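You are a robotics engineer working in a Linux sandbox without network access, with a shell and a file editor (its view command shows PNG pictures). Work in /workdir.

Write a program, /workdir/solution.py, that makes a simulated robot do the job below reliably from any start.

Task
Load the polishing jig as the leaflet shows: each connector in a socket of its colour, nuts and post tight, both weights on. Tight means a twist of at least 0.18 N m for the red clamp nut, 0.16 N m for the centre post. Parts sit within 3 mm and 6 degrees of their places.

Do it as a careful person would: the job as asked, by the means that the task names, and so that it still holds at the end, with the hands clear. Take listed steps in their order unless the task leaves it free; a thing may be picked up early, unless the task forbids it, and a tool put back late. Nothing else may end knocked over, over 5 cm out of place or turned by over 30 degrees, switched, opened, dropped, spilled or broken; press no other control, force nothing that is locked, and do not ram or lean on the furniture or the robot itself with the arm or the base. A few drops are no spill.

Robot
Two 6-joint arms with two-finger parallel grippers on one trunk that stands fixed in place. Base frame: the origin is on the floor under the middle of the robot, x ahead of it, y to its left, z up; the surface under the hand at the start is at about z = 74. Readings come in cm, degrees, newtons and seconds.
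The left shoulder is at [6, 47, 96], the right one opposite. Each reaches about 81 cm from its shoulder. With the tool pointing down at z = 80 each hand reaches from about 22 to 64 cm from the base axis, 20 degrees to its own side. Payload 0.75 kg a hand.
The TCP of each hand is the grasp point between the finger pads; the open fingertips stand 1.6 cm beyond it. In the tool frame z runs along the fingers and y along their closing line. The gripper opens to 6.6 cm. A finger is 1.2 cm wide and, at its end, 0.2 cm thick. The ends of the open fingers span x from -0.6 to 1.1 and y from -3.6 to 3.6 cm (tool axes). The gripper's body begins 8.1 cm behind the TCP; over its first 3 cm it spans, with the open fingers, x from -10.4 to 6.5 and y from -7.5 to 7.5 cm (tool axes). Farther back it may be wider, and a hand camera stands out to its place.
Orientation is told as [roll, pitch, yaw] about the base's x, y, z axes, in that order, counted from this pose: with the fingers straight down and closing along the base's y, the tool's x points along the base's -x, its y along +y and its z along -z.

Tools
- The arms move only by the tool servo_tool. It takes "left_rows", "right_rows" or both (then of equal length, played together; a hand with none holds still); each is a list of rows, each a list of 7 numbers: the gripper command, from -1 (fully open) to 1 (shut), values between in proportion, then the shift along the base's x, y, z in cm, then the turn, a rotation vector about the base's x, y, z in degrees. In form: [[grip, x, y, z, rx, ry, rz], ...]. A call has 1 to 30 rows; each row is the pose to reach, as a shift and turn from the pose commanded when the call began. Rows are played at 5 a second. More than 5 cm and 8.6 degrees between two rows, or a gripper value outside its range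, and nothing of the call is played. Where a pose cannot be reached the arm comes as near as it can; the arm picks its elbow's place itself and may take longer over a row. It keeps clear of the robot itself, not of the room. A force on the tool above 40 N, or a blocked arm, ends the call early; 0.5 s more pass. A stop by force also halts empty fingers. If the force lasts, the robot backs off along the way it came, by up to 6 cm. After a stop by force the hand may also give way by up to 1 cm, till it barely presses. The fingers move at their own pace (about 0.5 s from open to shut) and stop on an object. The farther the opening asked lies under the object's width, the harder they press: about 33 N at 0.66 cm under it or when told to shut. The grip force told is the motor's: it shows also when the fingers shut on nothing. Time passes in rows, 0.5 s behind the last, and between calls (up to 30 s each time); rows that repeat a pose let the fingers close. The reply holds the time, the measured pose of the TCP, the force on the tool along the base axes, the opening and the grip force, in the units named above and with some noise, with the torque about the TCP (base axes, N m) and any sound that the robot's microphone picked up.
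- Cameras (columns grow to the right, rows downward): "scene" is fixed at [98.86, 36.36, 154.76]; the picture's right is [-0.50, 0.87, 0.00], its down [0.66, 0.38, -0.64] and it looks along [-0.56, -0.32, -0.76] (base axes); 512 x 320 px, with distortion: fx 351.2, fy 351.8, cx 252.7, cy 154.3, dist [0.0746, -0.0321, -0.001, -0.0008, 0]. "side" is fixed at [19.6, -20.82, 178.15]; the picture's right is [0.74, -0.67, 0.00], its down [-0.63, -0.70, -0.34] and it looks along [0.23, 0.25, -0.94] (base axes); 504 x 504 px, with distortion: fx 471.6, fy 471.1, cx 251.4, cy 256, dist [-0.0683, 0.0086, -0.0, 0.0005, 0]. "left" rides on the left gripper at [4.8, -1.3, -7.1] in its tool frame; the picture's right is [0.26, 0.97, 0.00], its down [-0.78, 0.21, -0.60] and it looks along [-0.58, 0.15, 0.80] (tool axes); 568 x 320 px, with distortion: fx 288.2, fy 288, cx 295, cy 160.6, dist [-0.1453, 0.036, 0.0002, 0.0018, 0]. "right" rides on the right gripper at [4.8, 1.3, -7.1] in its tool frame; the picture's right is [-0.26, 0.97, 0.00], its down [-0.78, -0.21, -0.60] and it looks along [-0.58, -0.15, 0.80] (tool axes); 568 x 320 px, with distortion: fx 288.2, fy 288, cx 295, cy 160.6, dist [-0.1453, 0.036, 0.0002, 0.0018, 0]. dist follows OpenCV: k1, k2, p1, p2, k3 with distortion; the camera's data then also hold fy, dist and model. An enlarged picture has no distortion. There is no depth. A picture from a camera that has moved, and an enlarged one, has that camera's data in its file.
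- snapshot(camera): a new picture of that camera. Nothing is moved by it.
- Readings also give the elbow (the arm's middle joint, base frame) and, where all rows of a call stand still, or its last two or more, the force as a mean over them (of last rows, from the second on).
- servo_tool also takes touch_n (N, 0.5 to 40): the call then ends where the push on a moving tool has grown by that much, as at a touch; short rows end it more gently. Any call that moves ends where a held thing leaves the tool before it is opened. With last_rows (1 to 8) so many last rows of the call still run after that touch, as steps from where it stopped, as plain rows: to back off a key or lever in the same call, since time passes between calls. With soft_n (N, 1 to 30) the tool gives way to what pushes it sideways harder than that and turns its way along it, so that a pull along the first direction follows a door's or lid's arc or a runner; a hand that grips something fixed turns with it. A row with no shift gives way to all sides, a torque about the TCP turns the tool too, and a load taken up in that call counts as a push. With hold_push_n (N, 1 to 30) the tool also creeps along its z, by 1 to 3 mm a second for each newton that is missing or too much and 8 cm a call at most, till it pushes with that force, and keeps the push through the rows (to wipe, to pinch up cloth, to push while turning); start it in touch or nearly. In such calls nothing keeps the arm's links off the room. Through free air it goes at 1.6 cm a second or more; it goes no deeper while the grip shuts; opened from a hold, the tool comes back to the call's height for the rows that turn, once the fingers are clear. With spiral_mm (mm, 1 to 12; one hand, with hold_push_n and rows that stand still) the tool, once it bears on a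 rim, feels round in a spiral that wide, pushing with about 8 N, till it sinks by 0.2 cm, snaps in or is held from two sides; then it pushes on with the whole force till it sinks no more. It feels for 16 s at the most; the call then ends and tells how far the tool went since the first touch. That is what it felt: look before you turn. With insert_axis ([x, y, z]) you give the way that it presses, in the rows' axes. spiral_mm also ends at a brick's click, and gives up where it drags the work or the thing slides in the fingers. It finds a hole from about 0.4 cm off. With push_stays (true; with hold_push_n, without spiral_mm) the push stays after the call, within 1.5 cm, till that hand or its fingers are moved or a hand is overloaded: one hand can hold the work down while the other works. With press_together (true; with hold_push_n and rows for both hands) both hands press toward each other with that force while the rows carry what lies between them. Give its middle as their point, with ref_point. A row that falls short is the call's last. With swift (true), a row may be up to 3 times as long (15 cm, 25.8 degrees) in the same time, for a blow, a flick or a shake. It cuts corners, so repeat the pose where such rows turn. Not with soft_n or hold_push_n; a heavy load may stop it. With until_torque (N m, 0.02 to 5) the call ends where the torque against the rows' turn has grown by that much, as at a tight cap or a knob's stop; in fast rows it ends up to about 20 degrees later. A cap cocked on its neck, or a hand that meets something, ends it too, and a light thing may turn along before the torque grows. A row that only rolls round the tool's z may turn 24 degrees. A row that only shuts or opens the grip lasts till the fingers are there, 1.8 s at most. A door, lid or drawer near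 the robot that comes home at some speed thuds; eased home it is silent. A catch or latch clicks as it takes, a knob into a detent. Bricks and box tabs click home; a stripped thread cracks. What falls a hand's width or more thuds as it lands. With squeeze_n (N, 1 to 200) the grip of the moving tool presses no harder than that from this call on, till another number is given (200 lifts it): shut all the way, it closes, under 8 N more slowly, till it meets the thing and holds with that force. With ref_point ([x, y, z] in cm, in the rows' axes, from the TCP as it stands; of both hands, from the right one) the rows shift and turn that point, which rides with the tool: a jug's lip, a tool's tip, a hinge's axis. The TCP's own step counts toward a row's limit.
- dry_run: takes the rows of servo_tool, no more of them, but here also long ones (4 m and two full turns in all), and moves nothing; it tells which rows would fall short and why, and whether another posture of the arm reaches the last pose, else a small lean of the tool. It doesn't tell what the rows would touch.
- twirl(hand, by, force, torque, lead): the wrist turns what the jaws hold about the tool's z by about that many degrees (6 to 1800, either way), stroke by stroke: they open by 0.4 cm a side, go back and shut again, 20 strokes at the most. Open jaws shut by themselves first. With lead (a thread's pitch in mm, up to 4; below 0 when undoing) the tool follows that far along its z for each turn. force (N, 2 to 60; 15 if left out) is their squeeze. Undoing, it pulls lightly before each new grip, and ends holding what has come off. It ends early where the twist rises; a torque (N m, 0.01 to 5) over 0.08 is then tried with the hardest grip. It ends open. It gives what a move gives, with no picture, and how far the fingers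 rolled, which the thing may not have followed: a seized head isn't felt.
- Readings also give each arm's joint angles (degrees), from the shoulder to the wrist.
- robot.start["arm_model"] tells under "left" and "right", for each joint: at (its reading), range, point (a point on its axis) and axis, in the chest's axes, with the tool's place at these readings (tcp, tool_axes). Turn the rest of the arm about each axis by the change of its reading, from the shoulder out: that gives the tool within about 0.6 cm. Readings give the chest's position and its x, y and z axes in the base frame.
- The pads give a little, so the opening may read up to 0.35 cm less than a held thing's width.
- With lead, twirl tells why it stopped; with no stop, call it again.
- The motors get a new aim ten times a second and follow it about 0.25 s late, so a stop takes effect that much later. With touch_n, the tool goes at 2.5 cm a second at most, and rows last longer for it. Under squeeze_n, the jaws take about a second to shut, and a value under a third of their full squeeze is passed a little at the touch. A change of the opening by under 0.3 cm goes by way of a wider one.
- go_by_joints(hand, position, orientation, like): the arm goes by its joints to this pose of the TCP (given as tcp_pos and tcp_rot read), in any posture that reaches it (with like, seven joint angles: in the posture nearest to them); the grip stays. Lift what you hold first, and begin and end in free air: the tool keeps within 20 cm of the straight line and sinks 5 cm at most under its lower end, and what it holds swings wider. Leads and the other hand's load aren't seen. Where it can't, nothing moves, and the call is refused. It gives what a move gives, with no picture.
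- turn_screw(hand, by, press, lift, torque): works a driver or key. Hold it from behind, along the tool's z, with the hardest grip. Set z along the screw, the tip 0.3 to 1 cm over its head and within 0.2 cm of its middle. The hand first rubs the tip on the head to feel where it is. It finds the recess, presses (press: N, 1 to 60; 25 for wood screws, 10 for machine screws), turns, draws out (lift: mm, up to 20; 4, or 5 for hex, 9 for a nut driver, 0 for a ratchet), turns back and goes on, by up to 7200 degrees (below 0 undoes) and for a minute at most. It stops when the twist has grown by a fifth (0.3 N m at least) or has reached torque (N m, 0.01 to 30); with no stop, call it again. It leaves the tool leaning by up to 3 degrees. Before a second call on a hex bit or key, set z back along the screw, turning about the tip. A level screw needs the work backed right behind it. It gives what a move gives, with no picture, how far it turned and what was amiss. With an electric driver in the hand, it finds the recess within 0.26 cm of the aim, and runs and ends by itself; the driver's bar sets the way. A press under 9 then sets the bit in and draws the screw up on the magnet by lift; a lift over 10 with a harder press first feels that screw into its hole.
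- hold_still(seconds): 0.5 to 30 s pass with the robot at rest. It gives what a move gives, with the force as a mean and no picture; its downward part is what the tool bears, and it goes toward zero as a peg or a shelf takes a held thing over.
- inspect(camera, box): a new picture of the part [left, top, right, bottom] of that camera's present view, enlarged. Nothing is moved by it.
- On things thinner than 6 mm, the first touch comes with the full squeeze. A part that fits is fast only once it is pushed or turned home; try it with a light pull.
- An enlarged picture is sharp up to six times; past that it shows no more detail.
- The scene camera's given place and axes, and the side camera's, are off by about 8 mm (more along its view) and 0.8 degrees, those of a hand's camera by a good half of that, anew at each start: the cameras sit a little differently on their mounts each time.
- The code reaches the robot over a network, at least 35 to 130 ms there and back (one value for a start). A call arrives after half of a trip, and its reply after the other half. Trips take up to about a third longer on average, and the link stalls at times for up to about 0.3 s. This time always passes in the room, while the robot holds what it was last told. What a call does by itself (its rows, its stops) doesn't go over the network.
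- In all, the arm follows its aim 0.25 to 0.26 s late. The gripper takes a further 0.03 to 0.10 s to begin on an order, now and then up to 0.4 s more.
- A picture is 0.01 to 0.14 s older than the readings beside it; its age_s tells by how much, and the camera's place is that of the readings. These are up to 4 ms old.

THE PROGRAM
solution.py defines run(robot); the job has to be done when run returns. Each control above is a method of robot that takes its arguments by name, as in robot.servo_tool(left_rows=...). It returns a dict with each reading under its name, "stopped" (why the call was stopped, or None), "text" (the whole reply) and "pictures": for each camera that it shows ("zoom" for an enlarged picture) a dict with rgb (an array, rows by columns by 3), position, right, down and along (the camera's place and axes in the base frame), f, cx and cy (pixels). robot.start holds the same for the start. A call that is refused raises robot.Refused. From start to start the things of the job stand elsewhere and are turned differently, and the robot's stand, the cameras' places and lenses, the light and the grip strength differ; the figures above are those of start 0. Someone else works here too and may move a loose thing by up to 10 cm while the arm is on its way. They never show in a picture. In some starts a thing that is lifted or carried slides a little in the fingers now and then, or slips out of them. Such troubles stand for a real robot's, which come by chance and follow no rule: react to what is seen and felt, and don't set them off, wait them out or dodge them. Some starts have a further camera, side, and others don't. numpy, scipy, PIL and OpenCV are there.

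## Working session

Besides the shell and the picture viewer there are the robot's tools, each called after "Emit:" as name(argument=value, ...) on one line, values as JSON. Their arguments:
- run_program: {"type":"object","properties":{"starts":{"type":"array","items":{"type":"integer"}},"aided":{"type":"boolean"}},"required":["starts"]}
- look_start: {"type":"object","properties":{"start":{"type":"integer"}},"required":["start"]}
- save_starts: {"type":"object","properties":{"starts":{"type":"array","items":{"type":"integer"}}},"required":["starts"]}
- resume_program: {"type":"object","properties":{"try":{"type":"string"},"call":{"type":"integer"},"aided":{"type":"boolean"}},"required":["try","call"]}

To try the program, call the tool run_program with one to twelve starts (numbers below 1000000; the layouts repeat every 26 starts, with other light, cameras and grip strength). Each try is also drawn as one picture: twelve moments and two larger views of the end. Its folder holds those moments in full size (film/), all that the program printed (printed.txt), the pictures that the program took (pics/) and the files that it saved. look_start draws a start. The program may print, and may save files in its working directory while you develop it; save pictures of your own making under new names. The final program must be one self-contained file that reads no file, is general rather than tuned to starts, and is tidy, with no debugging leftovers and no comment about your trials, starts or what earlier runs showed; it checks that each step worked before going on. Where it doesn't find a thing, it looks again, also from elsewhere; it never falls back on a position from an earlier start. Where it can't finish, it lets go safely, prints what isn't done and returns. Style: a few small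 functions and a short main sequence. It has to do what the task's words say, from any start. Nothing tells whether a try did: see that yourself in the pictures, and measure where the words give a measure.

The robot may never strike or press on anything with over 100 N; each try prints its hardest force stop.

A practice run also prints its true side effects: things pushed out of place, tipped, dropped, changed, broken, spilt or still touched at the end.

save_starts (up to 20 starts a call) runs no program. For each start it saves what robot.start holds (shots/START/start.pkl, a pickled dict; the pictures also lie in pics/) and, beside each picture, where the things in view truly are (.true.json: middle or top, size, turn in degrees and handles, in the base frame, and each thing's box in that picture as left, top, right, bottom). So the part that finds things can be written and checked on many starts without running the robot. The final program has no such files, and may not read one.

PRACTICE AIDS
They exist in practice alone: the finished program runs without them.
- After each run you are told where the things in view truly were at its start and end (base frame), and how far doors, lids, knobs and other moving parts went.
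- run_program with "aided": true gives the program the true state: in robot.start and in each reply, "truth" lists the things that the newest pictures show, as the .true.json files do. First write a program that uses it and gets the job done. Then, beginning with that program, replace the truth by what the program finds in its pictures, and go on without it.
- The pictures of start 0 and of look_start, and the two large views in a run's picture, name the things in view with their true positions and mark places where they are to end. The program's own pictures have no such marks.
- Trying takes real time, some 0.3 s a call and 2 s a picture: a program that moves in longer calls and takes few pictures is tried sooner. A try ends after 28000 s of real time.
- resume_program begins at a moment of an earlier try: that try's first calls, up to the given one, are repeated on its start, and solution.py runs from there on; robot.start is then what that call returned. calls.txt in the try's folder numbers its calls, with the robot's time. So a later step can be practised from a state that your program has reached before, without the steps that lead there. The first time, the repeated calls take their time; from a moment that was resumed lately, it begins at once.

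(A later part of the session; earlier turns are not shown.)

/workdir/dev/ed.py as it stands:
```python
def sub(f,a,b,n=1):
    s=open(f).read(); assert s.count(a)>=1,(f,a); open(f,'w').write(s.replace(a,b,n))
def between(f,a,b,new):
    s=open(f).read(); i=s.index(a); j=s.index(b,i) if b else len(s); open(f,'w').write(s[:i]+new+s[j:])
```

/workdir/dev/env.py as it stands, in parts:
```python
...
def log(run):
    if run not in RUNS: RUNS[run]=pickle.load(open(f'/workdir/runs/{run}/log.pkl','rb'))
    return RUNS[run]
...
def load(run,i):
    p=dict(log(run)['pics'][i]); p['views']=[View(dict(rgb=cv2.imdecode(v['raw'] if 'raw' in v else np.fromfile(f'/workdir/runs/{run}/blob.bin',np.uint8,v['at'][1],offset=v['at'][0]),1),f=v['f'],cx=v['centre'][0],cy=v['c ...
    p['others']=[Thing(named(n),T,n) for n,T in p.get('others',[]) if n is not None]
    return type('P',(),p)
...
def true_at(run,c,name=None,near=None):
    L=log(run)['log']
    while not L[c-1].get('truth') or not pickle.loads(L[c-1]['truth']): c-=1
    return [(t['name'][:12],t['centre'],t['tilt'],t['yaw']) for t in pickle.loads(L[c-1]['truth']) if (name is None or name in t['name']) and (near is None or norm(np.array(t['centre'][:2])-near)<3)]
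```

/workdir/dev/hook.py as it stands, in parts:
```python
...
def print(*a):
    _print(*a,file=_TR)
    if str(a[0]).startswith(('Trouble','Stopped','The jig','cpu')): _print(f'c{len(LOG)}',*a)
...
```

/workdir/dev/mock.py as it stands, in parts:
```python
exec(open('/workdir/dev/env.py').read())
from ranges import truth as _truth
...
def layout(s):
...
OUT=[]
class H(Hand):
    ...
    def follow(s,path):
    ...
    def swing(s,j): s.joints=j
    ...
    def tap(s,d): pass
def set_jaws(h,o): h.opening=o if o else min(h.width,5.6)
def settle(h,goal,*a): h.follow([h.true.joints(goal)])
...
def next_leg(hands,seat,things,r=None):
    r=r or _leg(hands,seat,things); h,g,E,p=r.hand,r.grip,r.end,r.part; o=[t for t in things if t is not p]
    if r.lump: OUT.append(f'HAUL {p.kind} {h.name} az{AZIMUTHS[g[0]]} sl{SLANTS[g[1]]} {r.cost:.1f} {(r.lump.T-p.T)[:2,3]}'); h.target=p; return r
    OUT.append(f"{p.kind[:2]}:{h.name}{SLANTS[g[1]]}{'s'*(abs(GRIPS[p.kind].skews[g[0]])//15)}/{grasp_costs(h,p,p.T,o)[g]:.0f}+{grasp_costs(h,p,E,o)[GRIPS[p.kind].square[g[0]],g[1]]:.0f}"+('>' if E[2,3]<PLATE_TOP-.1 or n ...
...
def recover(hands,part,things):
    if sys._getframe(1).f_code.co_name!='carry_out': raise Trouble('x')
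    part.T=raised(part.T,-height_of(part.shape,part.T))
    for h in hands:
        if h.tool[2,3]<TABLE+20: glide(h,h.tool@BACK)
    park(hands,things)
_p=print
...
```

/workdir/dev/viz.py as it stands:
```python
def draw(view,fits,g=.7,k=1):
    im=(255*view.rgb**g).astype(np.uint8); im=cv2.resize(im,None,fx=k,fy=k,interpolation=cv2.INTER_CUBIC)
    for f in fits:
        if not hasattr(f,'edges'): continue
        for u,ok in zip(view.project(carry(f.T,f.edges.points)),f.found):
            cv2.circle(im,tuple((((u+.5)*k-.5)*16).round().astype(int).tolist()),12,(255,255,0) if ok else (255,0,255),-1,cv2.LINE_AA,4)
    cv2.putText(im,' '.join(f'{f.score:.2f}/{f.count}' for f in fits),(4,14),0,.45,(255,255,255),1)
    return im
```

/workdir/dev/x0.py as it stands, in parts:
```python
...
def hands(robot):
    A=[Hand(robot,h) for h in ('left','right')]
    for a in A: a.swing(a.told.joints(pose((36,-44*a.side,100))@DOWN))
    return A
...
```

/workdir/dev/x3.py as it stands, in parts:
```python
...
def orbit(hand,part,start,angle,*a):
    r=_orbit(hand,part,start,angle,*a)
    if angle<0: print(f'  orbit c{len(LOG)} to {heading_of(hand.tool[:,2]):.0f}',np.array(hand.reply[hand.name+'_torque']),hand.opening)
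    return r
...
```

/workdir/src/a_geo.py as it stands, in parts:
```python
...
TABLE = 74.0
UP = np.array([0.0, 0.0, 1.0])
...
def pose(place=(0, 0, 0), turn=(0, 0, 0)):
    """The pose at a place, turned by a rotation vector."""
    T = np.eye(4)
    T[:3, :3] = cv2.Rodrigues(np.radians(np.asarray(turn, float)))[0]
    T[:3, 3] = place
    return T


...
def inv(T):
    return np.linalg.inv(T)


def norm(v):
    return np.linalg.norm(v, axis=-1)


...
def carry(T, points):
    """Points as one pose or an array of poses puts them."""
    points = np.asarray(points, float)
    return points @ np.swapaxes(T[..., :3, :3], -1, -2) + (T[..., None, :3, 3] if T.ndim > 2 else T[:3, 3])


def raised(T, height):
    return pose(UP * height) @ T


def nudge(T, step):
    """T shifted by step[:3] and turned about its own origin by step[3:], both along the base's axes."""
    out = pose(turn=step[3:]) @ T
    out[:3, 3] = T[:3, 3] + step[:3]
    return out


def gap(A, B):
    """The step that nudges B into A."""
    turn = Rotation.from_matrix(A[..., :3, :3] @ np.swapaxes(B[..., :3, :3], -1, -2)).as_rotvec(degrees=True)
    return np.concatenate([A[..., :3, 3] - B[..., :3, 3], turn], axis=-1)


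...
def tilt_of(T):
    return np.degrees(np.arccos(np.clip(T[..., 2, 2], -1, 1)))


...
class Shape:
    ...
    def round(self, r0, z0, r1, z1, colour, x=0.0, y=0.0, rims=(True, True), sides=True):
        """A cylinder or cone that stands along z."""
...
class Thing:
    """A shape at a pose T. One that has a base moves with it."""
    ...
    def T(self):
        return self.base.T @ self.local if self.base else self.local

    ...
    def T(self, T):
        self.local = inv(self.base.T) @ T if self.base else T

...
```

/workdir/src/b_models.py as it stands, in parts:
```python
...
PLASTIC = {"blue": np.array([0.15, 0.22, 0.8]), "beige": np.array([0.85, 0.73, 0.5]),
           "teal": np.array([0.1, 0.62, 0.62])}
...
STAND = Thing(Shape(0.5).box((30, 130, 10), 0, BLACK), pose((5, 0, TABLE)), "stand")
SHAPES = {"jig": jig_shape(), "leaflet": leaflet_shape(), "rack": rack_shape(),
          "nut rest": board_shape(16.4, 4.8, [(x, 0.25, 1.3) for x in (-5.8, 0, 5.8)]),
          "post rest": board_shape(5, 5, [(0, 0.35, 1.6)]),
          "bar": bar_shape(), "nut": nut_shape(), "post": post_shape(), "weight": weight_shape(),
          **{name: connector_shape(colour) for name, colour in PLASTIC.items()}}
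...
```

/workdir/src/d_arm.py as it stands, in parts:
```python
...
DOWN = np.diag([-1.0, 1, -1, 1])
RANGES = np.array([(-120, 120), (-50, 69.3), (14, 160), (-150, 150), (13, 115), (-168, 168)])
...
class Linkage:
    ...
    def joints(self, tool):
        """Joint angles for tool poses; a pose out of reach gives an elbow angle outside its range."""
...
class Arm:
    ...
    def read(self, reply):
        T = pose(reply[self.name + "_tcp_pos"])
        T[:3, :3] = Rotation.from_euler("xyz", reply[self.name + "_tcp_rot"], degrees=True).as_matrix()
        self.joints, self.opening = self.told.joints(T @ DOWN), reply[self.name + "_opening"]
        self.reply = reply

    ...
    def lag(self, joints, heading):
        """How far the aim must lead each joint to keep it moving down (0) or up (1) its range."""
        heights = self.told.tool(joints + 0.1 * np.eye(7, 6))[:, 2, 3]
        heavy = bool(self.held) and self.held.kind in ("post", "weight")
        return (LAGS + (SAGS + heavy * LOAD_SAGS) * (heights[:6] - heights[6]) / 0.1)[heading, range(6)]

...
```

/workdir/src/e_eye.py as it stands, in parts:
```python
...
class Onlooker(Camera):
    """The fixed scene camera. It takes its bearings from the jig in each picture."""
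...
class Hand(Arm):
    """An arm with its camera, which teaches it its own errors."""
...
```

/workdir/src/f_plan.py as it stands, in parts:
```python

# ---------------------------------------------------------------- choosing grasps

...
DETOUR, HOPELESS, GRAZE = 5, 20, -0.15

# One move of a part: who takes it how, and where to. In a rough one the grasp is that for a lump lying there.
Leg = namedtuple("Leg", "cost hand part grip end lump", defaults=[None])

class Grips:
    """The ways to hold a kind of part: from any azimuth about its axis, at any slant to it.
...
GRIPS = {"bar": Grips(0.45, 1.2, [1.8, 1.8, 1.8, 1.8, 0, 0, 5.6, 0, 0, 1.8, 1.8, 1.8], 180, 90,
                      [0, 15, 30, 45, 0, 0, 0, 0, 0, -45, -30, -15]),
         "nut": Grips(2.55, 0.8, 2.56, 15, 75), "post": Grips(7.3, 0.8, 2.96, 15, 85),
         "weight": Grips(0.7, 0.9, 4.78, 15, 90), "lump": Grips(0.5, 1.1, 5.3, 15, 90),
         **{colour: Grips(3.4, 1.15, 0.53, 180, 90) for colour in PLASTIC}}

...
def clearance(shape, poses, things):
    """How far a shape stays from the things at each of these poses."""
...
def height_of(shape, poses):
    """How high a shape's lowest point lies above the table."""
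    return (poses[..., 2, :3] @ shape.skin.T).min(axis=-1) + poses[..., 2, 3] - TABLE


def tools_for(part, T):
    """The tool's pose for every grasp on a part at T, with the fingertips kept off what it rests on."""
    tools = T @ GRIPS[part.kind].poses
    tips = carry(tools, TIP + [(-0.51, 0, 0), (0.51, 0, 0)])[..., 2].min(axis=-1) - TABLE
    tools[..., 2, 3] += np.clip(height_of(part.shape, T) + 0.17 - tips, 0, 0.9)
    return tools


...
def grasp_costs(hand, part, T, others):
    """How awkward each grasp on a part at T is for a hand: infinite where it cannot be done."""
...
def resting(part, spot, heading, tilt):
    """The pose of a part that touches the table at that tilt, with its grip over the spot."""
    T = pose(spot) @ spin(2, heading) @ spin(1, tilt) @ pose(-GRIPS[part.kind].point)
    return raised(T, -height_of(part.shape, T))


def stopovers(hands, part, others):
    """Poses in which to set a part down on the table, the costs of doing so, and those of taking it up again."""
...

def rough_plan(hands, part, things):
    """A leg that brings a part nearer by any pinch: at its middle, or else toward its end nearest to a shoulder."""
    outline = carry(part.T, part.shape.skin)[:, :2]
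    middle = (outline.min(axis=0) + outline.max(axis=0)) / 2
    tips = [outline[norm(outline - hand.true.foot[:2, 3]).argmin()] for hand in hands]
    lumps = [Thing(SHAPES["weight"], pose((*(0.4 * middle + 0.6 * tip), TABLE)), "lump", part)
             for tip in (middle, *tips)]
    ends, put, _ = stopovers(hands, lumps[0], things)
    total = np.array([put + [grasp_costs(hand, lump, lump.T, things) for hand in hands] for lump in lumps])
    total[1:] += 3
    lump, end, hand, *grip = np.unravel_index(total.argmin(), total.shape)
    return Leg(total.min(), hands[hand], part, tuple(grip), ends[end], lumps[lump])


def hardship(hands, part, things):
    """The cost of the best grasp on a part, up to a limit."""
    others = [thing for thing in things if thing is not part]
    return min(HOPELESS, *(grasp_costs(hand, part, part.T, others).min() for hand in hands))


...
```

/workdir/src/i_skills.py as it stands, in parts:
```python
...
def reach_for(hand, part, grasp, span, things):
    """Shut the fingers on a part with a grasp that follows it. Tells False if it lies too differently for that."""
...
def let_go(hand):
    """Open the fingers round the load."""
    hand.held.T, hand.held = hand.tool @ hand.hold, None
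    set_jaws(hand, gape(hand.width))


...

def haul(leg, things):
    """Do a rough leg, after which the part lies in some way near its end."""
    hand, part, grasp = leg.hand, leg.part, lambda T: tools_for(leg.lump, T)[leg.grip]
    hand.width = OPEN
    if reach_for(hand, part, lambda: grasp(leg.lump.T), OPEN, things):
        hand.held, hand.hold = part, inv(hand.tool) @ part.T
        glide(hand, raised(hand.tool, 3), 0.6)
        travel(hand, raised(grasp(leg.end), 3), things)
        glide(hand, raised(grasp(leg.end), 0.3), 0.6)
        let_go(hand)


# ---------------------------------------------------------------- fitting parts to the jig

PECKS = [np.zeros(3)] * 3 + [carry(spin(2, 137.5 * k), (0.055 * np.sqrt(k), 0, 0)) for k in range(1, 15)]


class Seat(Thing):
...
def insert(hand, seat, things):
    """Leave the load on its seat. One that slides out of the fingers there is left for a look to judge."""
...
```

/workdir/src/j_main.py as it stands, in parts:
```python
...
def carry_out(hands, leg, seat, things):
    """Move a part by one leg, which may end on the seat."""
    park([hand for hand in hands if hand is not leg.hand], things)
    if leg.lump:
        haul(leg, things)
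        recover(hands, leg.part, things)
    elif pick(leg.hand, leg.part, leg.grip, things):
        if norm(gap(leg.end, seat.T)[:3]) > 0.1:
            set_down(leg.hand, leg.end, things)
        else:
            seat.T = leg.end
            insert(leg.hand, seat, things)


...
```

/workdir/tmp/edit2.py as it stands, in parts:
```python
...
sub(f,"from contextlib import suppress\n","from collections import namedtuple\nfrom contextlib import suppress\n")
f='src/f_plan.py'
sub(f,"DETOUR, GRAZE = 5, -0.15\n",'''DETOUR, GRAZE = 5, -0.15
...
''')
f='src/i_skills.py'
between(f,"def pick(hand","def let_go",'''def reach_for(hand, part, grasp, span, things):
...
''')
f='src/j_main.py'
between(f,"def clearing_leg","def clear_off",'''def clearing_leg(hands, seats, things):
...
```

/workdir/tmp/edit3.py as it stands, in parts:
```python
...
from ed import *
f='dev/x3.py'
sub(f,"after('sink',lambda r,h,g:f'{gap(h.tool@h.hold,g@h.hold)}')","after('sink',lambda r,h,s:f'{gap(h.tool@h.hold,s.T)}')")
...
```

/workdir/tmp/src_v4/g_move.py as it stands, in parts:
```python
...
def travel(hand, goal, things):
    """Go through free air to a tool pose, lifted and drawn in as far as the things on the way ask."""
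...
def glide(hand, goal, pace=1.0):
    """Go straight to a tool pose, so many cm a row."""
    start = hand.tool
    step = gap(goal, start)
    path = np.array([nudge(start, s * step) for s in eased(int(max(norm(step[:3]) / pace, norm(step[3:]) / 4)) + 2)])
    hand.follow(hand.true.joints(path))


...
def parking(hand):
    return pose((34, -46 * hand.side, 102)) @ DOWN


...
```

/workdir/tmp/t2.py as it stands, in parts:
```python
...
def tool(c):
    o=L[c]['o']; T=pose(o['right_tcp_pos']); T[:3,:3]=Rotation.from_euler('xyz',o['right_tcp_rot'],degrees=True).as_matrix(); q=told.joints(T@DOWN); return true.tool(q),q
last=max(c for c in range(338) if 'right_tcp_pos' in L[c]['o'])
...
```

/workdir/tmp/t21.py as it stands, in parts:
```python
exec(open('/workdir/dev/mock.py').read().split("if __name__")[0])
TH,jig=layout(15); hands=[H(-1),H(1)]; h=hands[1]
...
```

```bash
cd /workdir && cat > tmp/edit4.py <<'EOF'
import sys; sys.path.insert(0,'dev')
from ed import *
f='src/f_plan.py'
sub(f,'''# One move of a part: who takes it how, and where to. In a rough one the grasp is that for a lump lying there.
Leg = namedtuple("Leg", "cost hand part grip end lump", defaults=[None])''','''# One move of a part: who takes it how, and where to. In a rough one, grip and end are those of a mark on the part.
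Leg = namedtuple("Leg", "cost hand part grip end mark", defaults=[None])''')
sub(f,'''"lump": Grips(0.5, 1.1, 5.3, 15, 90),
         **{colour: Grips(3.4, 1.15, 0.53, 180, 90) for colour in PLASTIC}}''','''**{colour: Grips(3.4, 1.15, 0.53, 180, 90) for colour in PLASTIC},
         "pinch": Grips(0.5, 1.1, 5.3, 15, 90), "hook": Grips(0.3, 0.9, 0.01, 15, 90)}''')
between(f,"def rough_plan","def hardship",'''def pinches(hands, part, things):
    """Legs that carry a part to a free spot by a pinch at its middle, from whichever side that can be had."""
    middle = carry(part.T, (part.shape.low + part.shape.high) / 2)
    mark = Thing(SHAPES["weight"], pose((*middle[:2], TABLE)), "pinch", part)
    ends, put, _ = stopovers(hands, mark, things)
    total = put + [grasp_costs(hand, mark, mark.T, things) for hand in hands]
    end, hand, *grip = np.unravel_index(total.argmin(), total.shape)
    yield Leg(total.min(), hands[hand], part, tuple(grip), ends[end], mark)


def drags(hands, bar, things):
    """Legs that draw a bar along its length, with the shut fingertips hooked in its leading hole."""
    others = [thing for thing in things if thing is not bar]
    for way, far in product((-1, 1), (3, 5, 7, 9)):
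        path = bar.T @ np.array([pose((way * k, 0, 0.1)) for k in range(1, far + 1)])
        mark = Thing(SHAPES["weight"], bar.T @ pose((1.9 * way, 0, 0.8)), "hook", bar)
        end, after = mark.T @ pose((way * far, 0, 0)), hardship(hands, Thing(bar.shape, path[-1], "bar"), others)
        if after < HOPELESS and clearance(bar.shape, path, others).min() > 0:
            total = np.array([sum(grasp_costs(hand, mark, T, others) for T in (mark.T, end)) for hand in hands])
            hand, *grip = np.unravel_index(total.argmin(), total.shape)
            yield Leg(total.min() + after, hands[hand], bar, tuple(grip), end, mark)


def rough_plan(hands, part, things):
    """The best leg for a part that no proper grasp reaches."""
    flat_bar = part.kind == "bar" and tilt_of(part.T) < 10
    return min(*pinches(hands, part, things), *(drags(hands, part, things) if flat_bar else ()),
               Leg(np.inf, None, part, None, None), key=lambda leg: leg.cost)


''')
f='src/i_skills.py'
between(f,"def haul(leg","# ------",'''def haul(leg, things):
    """Do a rough leg, after which the part lies in some way near its end."""
    hand, part, grasp = leg.hand, leg.part, lambda T: tools_for(leg.mark, T)[leg.grip]
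    hand.width, way = GRIPS[leg.mark.kind].widths[0], gap(leg.end, leg.mark.T)[:3]
    if not reach_for(hand, part, lambda: grasp(leg.mark.T), hand.width, things):
        return
    if leg.mark.kind == "hook":
        hand.tap(0.6)
        return glide(hand, pose(way - 0.2 * UP) @ hand.tool, 0.5)
    hand.held, hand.hold = part, inv(hand.tool) @ part.T
    glide(hand, raised(hand.tool, 3), 0.6)
    travel(hand, raised(grasp(leg.end), 3), things)
    glide(hand, raised(grasp(leg.end), 0.3), 0.6)
    let_go(hand)


''')
sub('src/j_main.py',"if leg.lump:","if leg.mark:")
for f in ('dev/x3.py','dev/mock.py'): sub(f,'.lump','.mark',9)
sub('dev/mock.py',"OUT.append(f'HAUL {p.kind}","global LAST; LAST=r; OUT.append(f'HAUL {r.mark.kind} {gap(r.end,r.mark.T)[:2]} {p.kind}")
sub('dev/mock.py',"    part.T=raised(part.T,-height_of(part.shape,part.T))\n","    if LAST.mark.kind=='hook': part.T=pose(gap(LAST.end,LAST.mark.T)[:3])@part.T\n    part.T=raised(part.T,-height_of(part.shape,part.T))\n")
EOF
python3 tmp/edit4.py && ./mk.sh dev/x2.py dev/x3.py && cat > tmp/t22.py <<'EOF'
exec(open('/workdir/dev/mock.py').read().split("if __name__")[0])
TH,jig=layout(11); hands=[H(-1),H(1)]
_p(true_at('028_start11',len(log('028_start11')['log']),'nut'))
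part=min((t for t in TH if t.kind=='nut'),key=lambda t:norm(t.T[:2,3]-(61,-7))); _p(part.T[:3,3])
for hd in range(0,360,30):
    part.T=resting(part,np.array([61.5,-7,74]),hd,75)
    t=time.process_time(); hs=hardship(hands,part,TH); leg=rough_plan(hands,part,TH); _p(hd,round(hs,1),round(leg.cost,1),leg.grip,round(time.process_time()-t,1))
EOF
(OMP_NUM_THREADS=1 python3 dev/mock.py '[15]' & OMP_NUM_THREADS=1 python3 tmp/t22.py; wait)
```

```text
[('red clamp nu', [49.2, -4.7, 80.9], 0, -54.0), ('red clamp nu', [54.8, -8.1, 80.9], 0, -88.0), ('red clamp nu', [61.6, -8.6, 75.3], 90, -176.0)]
[61.2  -1.3  73.94]
0 15.9 inf (np.int64(0), np.int64(0)) 2.7
30 20 12.0 (np.int64(13), np.int64(31)) 2.7
60 4.2 13.1 (np.int64(13), np.int64(31)) 2.7
90 20 inf (np.int64(0), np.int64(0)) 2.6
120 20 8.3 (np.int64(2), np.int64(42)) 2.7
150 20 9.2 (np.int64(2), np.int64(43)) 2.4
180 15.9 13.2 (np.int64(4), np.int64(44)) 2.6
210 20 12.0 (np.int64(15), np.int64(30)) 2.7
240 3.2 11.7 (np.int64(15), np.int64(30)) 2.7
270 20 inf (np.int64(0), np.int64(0)) 2.3
300 20 inf (np.int64(0), np.int64(0)) 2.2
330 20 inf (np.int64(0), np.int64(0)) 2.7
15 (56, -8) ! HAUL hook [ 2.93 -8.51] bar R az105 sl40 13.9 [ 0.62 -1.8 ] bl:L10/0+0> bl:R30/0+1 bl:L15/0+0> bl:R40/1+3 be:L50/3+4 be:L40/2+3 te:L50/1+4 te:L15/0+0> te:R20/0+1 ba:R35/2+3 ba:R25/1+1 ba:R40/6+3 nu:R35/1+1 ~R105 nu:R35/2+1 ~R120 nu:L40/3+1> nu:R20/0+1 ~R135 po:R25/0+1 ~R135 we:R25/0+1 we:R30/2+2 cpu 58
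```

```bash
cd /workdir && python3 - <<'EOF'
import sys; sys.path.insert(0,'dev')
from ed import *
f='src/f_plan.py'
between(f,"    middle = carry(part.T, (part.shape.low","def drags",'''    x, y, z = carry(part.T, (part.shape.low + part.shape.high) / 2)
    mark = Thing(SHAPES["weight"], pose((x, y, z - 0.4)), "pinch", part)
    ends, put, _ = stopovers(hands, mark, things)
    total = put + [grasp_costs(hand, mark, mark.T, things) for hand in hands]
    end, hand, *grip = np.unravel_index(total.argmin(), total.shape)
    yield Leg(total.min(), hands[hand], part, tuple(grip), raised(ends[end], z - 0.4 - TABLE), mark)


''')
EOF
sed -i 's/(61.5,-7,74)/(61.6,-8.6,74)/; s/\[61.5,-7,74\]/[61.6,-8.6,74]/' tmp/t22.py; OMP_NUM_THREADS=1 python3 tmp/t22.py; grep -n "THINGS" runs/028_start11/trace.txt | tail -1 | cut -c1-900
```

```text
[('red clamp nu', [49.2, -4.7, 80.9], 0, -54.0), ('red clamp nu', [54.8, -8.1, 80.9], 0, -88.0), ('red clamp nu', [61.6, -8.6, 75.3], 90, -176.0)]
[61.2  -1.3  73.94]
0 20 6.5 (np.int64(1), np.int64(42)) 2.4
30 7.1 6.7 (np.int64(1), np.int64(42)) 2.5
60 3.6 6.9 (np.int64(1), np.int64(41)) 2.6
90 20 7.6 (np.int64(1), np.int64(41)) 2.8
120 20 5.6 (np.int64(4), np.int64(43)) 2.5
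150 20 5.3 (np.int64(4), np.int64(44)) 2.6
180 20 5.5 (np.int64(4), np.int64(44)) 2.1
210 7.1 5.6 (np.int64(4), np.int64(44)) 2.1
240 2.6 8.8 (np.int64(2), np.int64(43)) 1.9
270 20 8.2 (np.int64(2), np.int64(42)) 2.4
300 20 7.9 (np.int64(2), np.int64(41)) 2.4
330 20 6.7 (np.int64(1), np.int64(42)) 2.6
586:THINGS nut[48.7, -4.7, 79.4]/0 bar[54.3, -8.1, 78.7]/0 bar[48.6, -11.3, 78.7]/0 bar[48.7, -4.7, 78.6]/0 post[32.0, -0.0, 74.1]/0 nut[54.3, -8.1, 79.5]/0 weight[69.5, -50.4, 74.0]/1 weight[52.3, -38.6, 73.9]/0 nut[61.1, -7.3, 75.3]/90 blue[54.3, -10.1, 76.2]/0 beige[50.4, -3.8, 76.2]/0 teal[50.2, -12.3, 76.2]/0 blue[54.4, -6.3, 76.2]/0 beige[47.1, -5.7, 76.2]/0 teal[46.9, -10.3, 76.2]/0
```

```bash
cd /workdir && cat src/*.py > tmp/all.py && python3 -m pyflakes tmp/all.py 2>&1 | head; cat > tmp/t23.py <<'EOF'
exec(open('/workdir/dev/env.py').read())
# a kinematic stand-in for the robot, to exercise the arm code
class R:
    class Refused(Exception): pass
    start=pickle.load(open('/workdir/shots/0/start.pkl','rb'))
    def reply(s):
        o=dict(s.start); o['stopped']=None; o['right_tcp_pos']=s.T[:3,3].round(2).tolist(); o['right_tcp_rot']=Rotation.from_matrix((s.T@DOWN)[:3,:3]).as_euler('xyz',degrees=True).round(1).tolist(); return o
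    def go_by_joints(s,hand,position,orientation,like):
        s.T=pose(position); s.T[:3,:3]=Rotation.from_euler('xyz',orientation,degrees=True).as_matrix(); s.T=s.T@DOWN; return s.reply()
    def servo_tool(s,right_rows):
        s.last=right_rows; s.T=nudge(s.T,np.array(right_rows[-1][1:])); return s.reply()
r=R(); h=Hand(r,'right',Onlooker(r)); h.swing(h.told.joints(parking(h)))
travel(h,pose((50,-10,85))@DOWN,[STAND]); print(gap(h.sent,r.T),h.aim-h.joints,h.lag(h.joints,np.zeros(6,int)),h.lag(h.joints,np.ones(6,int)))
set_jaws(h,3); print(r.last); h.tap(.5); settle(h,pose((50,-10,84))@DOWN,np.eye(4)); h.follow(np.zeros((0,6)))
h.held=Thing(SHAPES['post'],h.tool,'post'); print(h.lag(h.joints,np.zeros(6,int))); print(orbit(h,h.held,h.tool,-45))
EOF
python3 tmp/t23.py
```

```text
python3.13: No module named pyflakes
[0. 0. 0. 0. 0. 0.] [-0.01 -0.    0.    0.04  0.   -0.01] [-0.15 -2.88 -0.68 -0.1  -0.15 -0.16] [ 0.15 -0.41 -0.02  0.1   0.15  0.16]
[[0.09090909090909083, -0.0, 0.0, 0.0, -0.0, 0.0, 0.0], [0.09090909090909083, -0.0, 0.0, 0.0, -0.0, 0.0, 0.0]]Traceback (most recent call last):
  File "/workdir/tmp/t23.py", line 14, in <module>
    set_jaws(h,3); print(r.last); h.tap(.5); settle(h,pose((50,-10,84))@DOWN,np.eye(4)); h.follow(np.zeros((0,6)))
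                                                                                         ~~~~~~~~^^^^^^^^^^^^^^^^^
  File "/workdir/src/d_arm.py", line 128, in follow
    self.play(aims)
    ~~~~~~~~~^^^^^^
  File "/workdir/src/d_arm.py", line 100, in play
    aims, rows = np.clip(aims, *(RANGES + (-0.6, 0.6)).T), []
                 ~~~~~~~^^^^^^^^^^^^^^^^^^^^^^^^^^^^^^^^^
    return _wrapfunc(a, 'clip', a_min, a_max, out=out, **kwargs)
    return _wrapit(obj, method, *args, **kwds)
    result = getattr(arr, method)(*args, **kwds)
    return um.clip(a, min, max, out=out, **kwargs)
           ~~~~~~~^^^^^^^^^^^^^^^^^^^^^^^^^^^^^^^^
ValueError: operands could not be broadcast together with shapes (0,) (6,) (6,) 
```

```bash
cd /workdir && python3 - <<'EOF'
import sys; sys.path.insert(0,'dev')
from ed import *
sub('src/d_arm.py',"aims, rows = np.clip(aims, *(RANGES + (-0.6, 0.6)).T), []","aims, rows = [np.clip(aim, RANGES[:, 0] - 0.6, RANGES[:, 1] + 0.6) for aim in aims], []")
EOF
python3 tmp/t23.py && ./mk.sh dev/x2.py dev/x3.py && python3 - <<'EOF'
# names used but never defined
import ast,builtins,glob
src=''.join(open(f).read() for f in sorted(glob.glob('/workdir/src/*.py')))
import symtable
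top=symtable.symtable(src,'s','exec'); G={s.get_name() for s in top.get_symbols() if s.is_assigned() or s.is_imported() or s.is_namespace()}
used=set()
def walk(t):
    for s in t.get_symbols():
        if s.is_global() and s.is_referenced():
            used.add(s.get_name())
            if s.get_name() not in G and not hasattr(builtins,s.get_name()): print('undefined',t.get_name(),s.get_name())
    for c in t.get_children(): walk(c)
walk(top); print('unused',G-used)
EOF
cp -r src tmp/src_v5
```

```text
[0. 0. 0. 0. 0. 0.] [-0.01 -0.    0.    0.04  0.   -0.01] [-0.15 -2.88 -0.68 -0.1  -0.15 -0.16] [ 0.15 -0.41 -0.02  0.1   0.15  0.16]
[[0.09090909090909083, -0.0, 0.0, 0.0, -0.0, 0.0, 0.0], [0.09090909090909083, -0.0, 0.0, 0.0, -0.0, 0.0, 0.0]]
[-0.15 -3.23 -0.86 -0.1  -0.15 -0.16]
0.02
unused {'connector_shape', 'run'}
```

Emit:
run_program(starts=[4,6,8,10,12,13,15,16], aided=true)

```text
start 4: the program ran to its end; ended at 2055 s after 1449 calls; force stops 0; side effects: none; picture: runs/029_start4/film.png
truly, at the start (base frame, cm): blue stub connector middle [49.1, 13.4, 76.9], turned -103.0 degrees; blue stub connector middle [52.1, 8.9, 76.9], turned -103.0 degrees; clamp bar middle [34.5, 11.4, 74.4], turned -7.0 degrees; beige stub connector middle [48.3, 9.9, 76.9], turned -103.0 degrees; beige stub connector middle [53.8, 16.0, 76.9], turned -103.0 degrees; clamp bar middle [32.3, 4.9, 74.4], turned 34.0 degrees; teal stub connector middle [49.9, 16.9, 76.9], turned -103.0 degrees; teal stub connector middle [53.0, 12.4, 76.9], turned -103.0 degrees; clamp bar middle [35.9, -5.2, 74.4], turned 10.0 degrees; ring weight middle [36.3, -20.0, 74.7], turned -43.0 degrees; ring weight middle [68.3, -37.0, 74.7], turned -120.0 degrees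; red clamp nut middle [38.2, 4.6, 75.4], turned 99.0 degrees; red clamp nut middle [52.3, -42.6, 75.4], turned -64.0 degrees; red clamp nut middle [36.5, -27.8, 75.4], turned -67.0 degrees; centre post middle [60.2, -19.5, 79.8], turned -50.0 degrees; jig plate middle [51.0, -8.0, 77.5], turned -90.0 degrees
truly, at the end (base frame, cm): blue stub connector middle [54.8, -6.2, 78.5], turned -91.0 degrees; blue stub connector middle [54.7, -10.0, 78.5], turned -91.0 degrees; clamp bar middle [49.1, -11.2, 79.1], turned -30.0 degrees; beige stub connector middle [50.8, -3.7, 78.5], turned -151.0 degrees; beige stub connector middle [47.5, -5.6, 78.5], turned -151.0 degrees; clamp bar middle [49.2, -4.7, 79.1], turned 30.0 degrees; teal stub connector middle [47.4, -10.2, 78.5], turned 149.0 degrees; teal stub connector middle [50.7, -12.2, 78.5], turned 149.0 degrees; clamp bar middle [54.8, -8.0, 79.1], turned 89.0 degrees; ring weight middle [51.1, -8.0, 84.7], turned 35.0 degrees; ring weight middle [51.0, -7.9, 86.1], turned -76.0 degrees; red clamp nut middle [49.1, -11.3, 80.9], turned 10.0 degrees; red clamp nut middle [49.2, -4.7, 80.9], turned -127.0 degrees; red clamp nut middle [54.8, -8.1, 80.9], turned -153.0 degrees; centre post middle [51.0, -8.0, 82.0], turned -10.0 degrees; nut board middle [44.5, -31.5, 74.6], turned -90.0 degrees
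c1444 The jig is loaded.
c1449 cpu 137 pics 507

start 6: the program ran to its end; ended at 2153 s after 1413 calls; force stops 0; side effects: none; picture: runs/029_start6/film.png
truly, at the start (base frame, cm): blue stub connector middle [56.7, 18.2, 76.9], turned -117.0 degrees; blue stub connector middle [58.6, 13.2, 76.9], turned -117.0 degrees; clamp bar middle [48.3, 26.8, 74.4], turned 102.0 degrees; beige stub connector middle [55.1, 15.0, 76.9], turned -117.0 degrees; beige stub connector middle [61.9, 19.6, 76.9], turned -117.0 degrees; clamp bar middle [36.0, 9.2, 74.4], turned -12.0 degrees; teal stub connector middle [58.4, 21.4, 76.9], turned -117.0 degrees; teal stub connector middle [60.3, 16.4, 76.9], turned -117.0 degrees; clamp bar middle [54.2, -28.2, 74.4], turned -86.0 degrees; ring weight middle [26.1, -28.5, 74.7], turned 90.0 degrees; ring weight middle [42.4, -45.8, 74.7], turned -126.0 degrees; red clamp nut middle [32.4, -7.0, 75.4], turned -62.0 degrees; red clamp nut middle [38.8, -18.5, 75.4], turned -78.0 degrees; red clamp nut middle [61.0, -26.2, 75.4], turned 118.0 degrees; centre post middle [61.3, -16.0, 79.8], turned 38.0 degrees; nut board middle [44.5, -26.5, 74.6], turned -90.0 degrees
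truly, at the end (base frame, cm): blue stub connector middle [54.8, -4.9, 78.5], turned -91.0 degrees; blue stub connector middle [54.8, -1.2, 78.5], turned -91.0 degrees; clamp bar middle [49.0, -6.3, 79.1], turned 149.0 degrees; beige stub connector middle [47.5, -0.6, 78.5], turned -151.0 degrees; beige stub connector middle [50.8, 1.3, 78.5], turned -151.0 degrees; clamp bar middle [49.2, 0.3, 79.1], turned 30.0 degrees; teal stub connector middle [47.4, -5.3, 78.5], turned 149.0 degrees; teal stub connector middle [50.6, -7.2, 78.5], turned 149.0 degrees; clamp bar middle [54.9, -3.1, 79.1], turned -89.0 degrees; ring weight middle [51.1, -3.0, 86.1], turned -19.0 degrees; ring weight middle [51.0, -3.0, 84.7], turned 173.0 degrees; red clamp nut middle [49.2, 0.3, 80.9], turned -146.0 degrees; red clamp nut middle [54.8, -3.1, 80.9], turned -164.0 degrees; red clamp nut middle [49.0, -6.3, 80.9], turned 46.0 degrees; centre post middle [51.0, -3.0, 82.0], turned 85.0 degrees; nut board middle [44.5, -26.5, 74.6], turned -90.0 degrees
c492 Trouble with the bar on the blue connectors: the part is not where it was.
c1410 The jig is loaded.
c1413 cpu 127 pics 453

start 8: the program ran to its end; ended at 1946 s after 1259 calls; force stops 0; side effects: none; picture: runs/029_start8/film.png
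truly, at the start (base frame, cm): blue stub connector middle [56.0, 25.2, 76.9], turned -91.0 degrees; blue stub connector middle [59.9, 21.5, 76.9], turned -91.0 degrees; clamp bar middle [41.0, 26.4, 74.4], turned -115.0 degrees; beige stub connector middle [55.9, 21.6, 76.9], turned -91.0 degrees; beige stub connector middle [60.1, 28.7, 76.9], turned -91.0 degrees; clamp bar middle [37.7, 40.7, 74.4], turned 69.0 degrees; teal stub connector middle [56.1, 28.8, 76.9], turned -91.0 degrees; teal stub connector middle [60.0, 25.1, 76.9], turned -91.0 degrees; clamp bar middle [62.1, 12.5, 74.4], turned 4.0 degrees; ring weight middle [61.9, -13.0, 74.7], turned 92.0 degrees; ring weight middle [68.1, -28.4, 74.7], turned 112.0 degrees; red clamp nut middle [54.0, -29.0, 75.4], turned 154.0 degrees; red clamp nut middle [34.5, -27.0, 75.4], turned -97.0 degrees; red clamp nut middle [50.6, -39.3, 75.4], turned 70.0 degrees; centre post middle [37.1, -11.9, 79.8], turned 75.0 degrees; nut board middle [44.5, -21.5, 74.6], turned -90.0 degrees
truly, at the end (base frame, cm): blue stub connector middle [54.8, 0.0, 78.5], turned -91.0 degrees; blue stub connector middle [54.8, 3.8, 78.5], turned -91.0 degrees; clamp bar middle [54.8, 2.0, 79.1], turned 89.0 degrees; beige stub connector middle [50.8, 6.2, 78.5], turned -151.0 degrees; beige stub connector middle [47.5, 4.4, 78.5], turned -151.0 degrees; clamp bar middle [49.2, 5.3, 79.1], turned -151.0 degrees; teal stub connector middle [47.4, -0.2, 78.5], turned -31.0 degrees; teal stub connector middle [50.7, -2.2, 78.5], turned -31.0 degrees; clamp bar middle [49.0, -1.2, 79.1], turned -30.0 degrees; ring weight middle [51.0, 2.1, 86.1], turned 90.0 degrees; ring weight middle [51.1, 2.0, 84.7], turned 123.0 degrees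; red clamp nut middle [49.2, 5.3, 80.9], turned 113.0 degrees; red clamp nut middle [49.1, -1.3, 80.9], turned 140.0 degrees; red clamp nut middle [54.8, 1.9, 80.9], turned 24.0 degrees; centre post middle [51.0, 2.0, 82.0], turned 38.0 degrees; nut board middle [44.5, -21.5, 74.6], turned -90.0 degrees
c395 Trouble with the bar on the beige connectors: the part is not where it was.
c1254 The jig is loaded.
c1259 cpu 100 pics 396

start 10: the program ran to its end; ended at 2187 s after 1489 calls; force stops 0; side effects: none; picture: runs/029_start10/film.png
truly, at the start (base frame, cm): blue stub connector middle [43.2, 28.4, 76.9], turned -113.0 degrees; blue stub connector middle [45.4, 23.5, 76.9], turned -113.0 degrees; clamp bar middle [56.8, 16.1, 74.4], turned 34.0 degrees; beige stub connector middle [41.8, 25.1, 76.9], turned -113.0 degrees; beige stub connector middle [48.2, 30.2, 76.9], turned -113.0 degrees; clamp bar middle [62.9, 23.4, 74.4], turned 131.0 degrees; teal stub connector middle [44.5, 31.7, 76.9], turned -113.0 degrees; teal stub connector middle [46.8, 26.8, 76.9], turned -113.0 degrees; clamp bar middle [60.7, -16.7, 74.4], turned 47.0 degrees; ring weight middle [61.8, -4.8, 74.7], turned 50.0 degrees; ring weight middle [56.2, -29.2, 74.7], turned -96.0 degrees; red clamp nut middle [29.4, -10.1, 75.4], turned -6.0 degrees; red clamp nut middle [43.1, -29.0, 76.0], turned 35.0 degrees; red clamp nut middle [50.0, -25.6, 75.4], turned 36.0 degrees; centre post middle [30.8, -27.8, 79.8], turned -110.0 degrees; jig plate middle [51.0, 2.0, 77.5], turned -90.0 degrees
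truly, at the end (base frame, cm): blue stub connector middle [54.8, 0.1, 78.5], turned -91.0 degrees; blue stub connector middle [54.8, 3.8, 78.5], turned -91.0 degrees; clamp bar middle [49.0, -1.2, 79.1], turned -30.0 degrees; beige stub connector middle [50.8, 6.2, 78.5], turned 29.0 degrees; beige stub connector middle [47.5, 4.5, 78.5], turned 29.0 degrees; clamp bar middle [54.8, 2.0, 79.1], turned 89.0 degrees; teal stub connector middle [47.4, -0.2, 78.5], turned -31.0 degrees; teal stub connector middle [50.7, -2.2, 78.5], turned -31.0 degrees; clamp bar middle [49.2, 5.4, 79.1], turned 28.0 degrees; ring weight middle [51.0, 2.0, 86.1], turned 58.0 degrees; ring weight middle [51.0, 2.0, 84.7], turned -119.0 degrees; red clamp nut middle [54.8, 1.9, 80.9], turned 26.0 degrees; red clamp nut middle [49.2, 5.3, 80.9], turned -25.0 degrees; red clamp nut middle [49.0, -1.3, 80.9], turned 157.0 degrees; centre post middle [51.0, 2.0, 82.0], turned 171.0 degrees; connector rack middle [44.8, 27.7, 74.7], turned -111.0 degrees
c1077 Trouble with the nut at the teal connectors: the part is not where it was.
c1484 The jig is loaded.
c1489 cpu 120 pics 524

start 12: the program ran to its end; ended at 2314 s after 1490 calls; force stops 0; side effects: none; picture: runs/029_start12/film.png
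truly, at the start (base frame, cm): blue stub connector middle [47.3, 24.6, 76.9], turned -75.0 degrees; blue stub connector middle [52.1, 22.1, 76.9], turned -75.0 degrees; clamp bar middle [55.8, 49.6, 74.4], turned 30.0 degrees; beige stub connector middle [48.2, 21.1, 76.9], turned -75.0 degrees; beige stub connector middle [50.2, 29.1, 76.9], turned -75.0 degrees; clamp bar middle [51.2, 40.6, 74.4], turned -137.0 degrees; teal stub connector middle [46.3, 28.0, 76.9], turned -75.0 degrees; teal stub connector middle [51.1, 25.6, 76.9], turned -75.0 degrees; clamp bar middle [71.2, 34.1, 74.4], turned -60.0 degrees; ring weight middle [57.6, -18.6, 74.7], turned -39.0 degrees; ring weight middle [35.6, 1.4, 74.7], turned -119.0 degrees; red clamp nut middle [69.1, 13.9, 75.4], turned 95.0 degrees; red clamp nut middle [42.1, 11.0, 75.4], turned 6.0 degrees; red clamp nut middle [35.2, -25.5, 75.4], turned 61.0 degrees; centre post middle [68.8, -27.8, 79.8], turned 167.0 degrees; nut board middle [49.5, -16.5, 74.6], turned -90.0 degrees
truly, at the end (base frame, cm): blue stub connector middle [59.8, 5.0, 78.5], turned -90.0 degrees; blue stub connector middle [59.8, 8.8, 78.5], turned -91.0 degrees; clamp bar middle [59.8, 6.9, 79.1], turned 89.0 degrees; beige stub connector middle [52.5, 9.4, 78.5], turned 29.0 degrees; beige stub connector middle [55.8, 11.2, 78.5], turned 28.0 degrees; clamp bar middle [54.2, 10.3, 79.1], turned -151.0 degrees; teal stub connector middle [52.5, 4.7, 78.5], turned -30.0 degrees; teal stub connector middle [55.7, 2.8, 78.5], turned -31.0 degrees; clamp bar middle [54.1, 3.8, 79.1], turned -32.0 degrees; ring weight middle [56.1, 7.1, 86.1], turned -71.0 degrees; ring weight middle [55.9, 7.0, 84.7], turned -64.0 degrees;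 red clamp nut middle [54.1, 10.3, 80.9], turned 117.0 degrees; red clamp nut middle [59.8, 6.9, 80.9], turned -38.0 degrees; red clamp nut middle [54.0, 3.7, 80.9], turned -10.0 degrees; centre post middle [56.0, 7.0, 82.0], turned -52.0 degrees; connector rack middle [49.3, 25.0, 74.7], turned -74.0 degrees
c579 Trouble with the nut at the blue connectors: the part is not where it was.
c1207 Trouble with the centre post: it slipped out.
c1485 The jig is loaded.
c1490 cpu 138 pics 479

start 13: the program ran to its end; ended at 2227 s after 1529 calls; force stops 0; side effects: none; picture: runs/029_start13/film.png
truly, at the start (base frame, cm): blue stub connector middle [53.9, 19.1, 76.9], turned -78.0 degrees; blue stub connector middle [58.6, 16.4, 76.9], turned -78.0 degrees; clamp bar middle [51.8, 38.4, 74.4], turned 127.0 degrees; beige stub connector middle [54.7, 15.6, 76.9], turned -78.0 degrees; beige stub connector middle [57.1, 23.5, 76.9], turned -78.0 degrees; clamp bar middle [42.2, -11.3, 74.4], turned -76.0 degrees; teal stub connector middle [53.2, 22.6, 76.9], turned -78.0 degrees; teal stub connector middle [57.9, 19.9, 76.9], turned -78.0 degrees; clamp bar middle [35.2, 18.1, 74.4], turned 88.0 degrees; ring weight middle [36.4, -24.5, 74.7], turned 37.0 degrees; ring weight middle [67.2, -14.3, 74.7], turned 102.0 degrees; red clamp nut middle [68.1, -29.0, 75.4], turned 82.0 degrees; red clamp nut middle [62.3, -28.1, 75.4], turned 180.0 degrees; red clamp nut middle [69.1, -38.2, 75.4], turned 104.0 degrees; centre post middle [43.5, -37.3, 79.8], turned -96.0 degrees; connector rack middle [55.9, 19.5, 74.7], turned -78.0 degrees
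truly, at the end (base frame, cm): blue stub connector middle [59.8, -4.9, 78.5], turned -91.0 degrees; blue stub connector middle [59.8, -1.2, 78.5], turned -91.0 degrees; clamp bar middle [54.1, 0.3, 79.1], turned 29.0 degrees; beige stub connector middle [55.8, 1.3, 78.5], turned -151.0 degrees; beige stub connector middle [52.5, -0.6, 78.5], turned -151.0 degrees; clamp bar middle [59.8, -3.0, 79.1], turned -89.0 degrees; teal stub connector middle [52.4, -5.3, 78.5], turned -32.0 degrees; teal stub connector middle [55.6, -7.2, 78.5], turned -31.0 degrees; clamp bar middle [54.1, -6.2, 79.1], turned -32.0 degrees; ring weight middle [56.0, -3.0, 84.7], turned -35.0 degrees; ring weight middle [56.0, -3.1, 86.1], turned 119.0 degrees; red clamp nut middle [54.0, -6.3, 80.9], turned 68.0 degrees; red clamp nut middle [59.8, -3.1, 80.9], turned 145.0 degrees; red clamp nut middle [54.2, 0.3, 80.9], turned 147.0 degrees; centre post middle [56.0, -3.0, 82.0], turned -135.0 degrees; nut board middle [49.5, -26.5, 74.6], turned -90.0 degrees
c627 Trouble with the bar on the teal connectors: the part is not where it was.
c1524 The jig is loaded.
c1529 cpu 110 pics 474

start 15: the program ran to its end; ended at 504 s after 278 calls; force stops 0; side effects: none; picture: runs/029_start15/film.png
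truly, at the start (base frame, cm): blue stub connector middle [52.2, 19.8, 76.9], turned -122.0 degrees; blue stub connector middle [53.7, 14.7, 76.9], turned -122.0 degrees; clamp bar middle [44.2, 2.4, 74.4], turned -92.0 degrees; beige stub connector middle [50.3, 16.8, 76.9], turned -122.0 degrees; beige stub connector middle [57.5, 20.8, 76.9], turned -122.0 degrees; clamp bar middle [43.1, -8.1, 74.4], turned -128.0 degrees; teal stub connector middle [54.1, 22.9, 76.9], turned -122.0 degrees; teal stub connector middle [55.6, 17.7, 76.9], turned -122.0 degrees; clamp bar middle [66.8, -8.4, 74.4], turned -71.0 degrees; ring weight middle [66.6, -19.5, 74.7], turned -112.0 degrees; ring weight middle [50.5, -47.7, 74.7], turned -102.0 degrees; red clamp nut middle [62.4, 5.3, 75.4], turned 62.0 degrees; red clamp nut middle [36.0, -17.2, 75.4], turned 97.0 degrees; red clamp nut middle [75.1, -50.0, 75.4], turned 176.0 degrees; centre post middle [60.0, -35.6, 79.8], turned 144.0 degrees; jig plate middle [56.0, -8.0, 77.5], turned -90.0 degrees
truly, at the end (base frame, cm): blue stub connector middle [52.2, 19.8, 76.9], turned -122.0 degrees; blue stub connector middle [53.7, 14.7, 76.9], turned -122.0 degrees; clamp bar middle [44.2, 2.4, 74.4], turned -92.0 degrees; beige stub connector middle [50.3, 16.8, 76.9], turned -122.0 degrees; beige stub connector middle [57.5, 20.8, 76.9], turned -122.0 degrees; clamp bar middle [43.1, -8.1, 74.4], turned -128.0 degrees; teal stub connector middle [54.1, 22.9, 76.9], turned -122.0 degrees; teal stub connector middle [55.6, 17.7, 76.9], turned -122.0 degrees; clamp bar middle [67.0, -9.0, 74.4], turned -70.0 degrees; ring weight middle [66.3, -19.4, 74.7], turned -110.0 degrees; ring weight middle [50.5, -47.7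, 74.7], turned -102.0 degrees; red clamp nut middle [62.4, 5.3, 75.4], turned 62.0 degrees; red clamp nut middle [36.0, -17.2, 75.4], turned 97.0 degrees; red clamp nut middle [75.1, -50.0, 75.4], turned 176.0 degrees; centre post middle [60.0, -35.6, 79.8], turned 144.0 degrees; post rest middle [58.5, -26.0, 74.8], turned -90.0 degrees
c278 Stopped by dev
c278 cpu 48 pics 118

start 16: the program ran to its end; ended at 2054 s after 1396 calls; force stops 0; side effects: none; picture: runs/029_start16/film.png
truly, at the start (base frame, cm): blue stub connector middle [47.5, 12.1, 76.9], turned -90.0 degrees; blue stub connector middle [51.5, 8.5, 76.9], turned -90.0 degrees; clamp bar middle [48.5, 24.3, 74.4], turned 134.0 degrees; beige stub connector middle [47.5, 8.5, 76.9], turned -90.0 degrees; beige stub connector middle [51.5, 15.7, 76.9], turned -90.0 degrees; clamp bar middle [60.4, 1.6, 74.4], turned -58.0 degrees; teal stub connector middle [47.5, 15.7, 76.9], turned -90.0 degrees; teal stub connector middle [51.5, 12.1, 76.9], turned -90.0 degrees; clamp bar middle [62.0, -21.3, 74.4], turned -99.0 degrees; ring weight middle [62.4, -30.0, 74.7], turned 62.0 degrees; ring weight middle [31.7, -23.1, 74.7], turned -122.0 degrees; red clamp nut middle [52.6, -37.7, 75.4], turned -126.0 degrees; red clamp nut middle [61.0, -5.7, 75.4], turned 30.0 degrees; red clamp nut middle [43.4, -22.3, 76.0], turned -89.0 degrees; centre post middle [63.4, -13.0, 79.8], turned 84.0 degrees; nut board middle [45.0, -28.9, 74.6], turned -87.0 degrees
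truly, at the end (base frame, cm): blue stub connector middle [54.8, -6.2, 78.5], turned -91.0 degrees; blue stub connector middle [54.8, -9.9, 78.5], turned -91.0 degrees; clamp bar middle [49.1, -4.6, 79.1], turned 30.0 degrees; beige stub connector middle [50.8, -3.7, 78.5], turned -151.0 degrees; beige stub connector middle [47.5, -5.6, 78.5], turned -150.0 degrees; clamp bar middle [49.1, -11.2, 79.1], turned -30.0 degrees; teal stub connector middle [47.4, -10.2, 78.5], turned -31.0 degrees; teal stub connector middle [50.7, -12.2, 78.5], turned 149.0 degrees; clamp bar middle [54.9, -8.1, 79.1], turned -89.0 degrees; ring weight middle [51.0, -8.0, 86.1], turned 102.0 degrees; ring weight middle [51.0, -7.9, 84.7], turned 134.0 degrees; red clamp nut middle [49.2, -4.7, 80.9], turned -50.0 degrees; red clamp nut middle [49.0, -11.3, 80.9], turned 176.0 degrees; red clamp nut middle [54.8, -8.1, 80.9], turned -173.0 degrees; centre post middle [51.0, -8.0, 82.0], turned 143.0 degrees; nut board middle [45.0, -28.9, 74.6], turned -87.0 degrees
c598 Trouble with the bar on the teal connectors: the arm was stopped in row 7 (left hand): the held thing left the tool; the commanded pose is now the measured one.
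c1391 The jig is loaded.
c1396 cpu 142 pics 448
```

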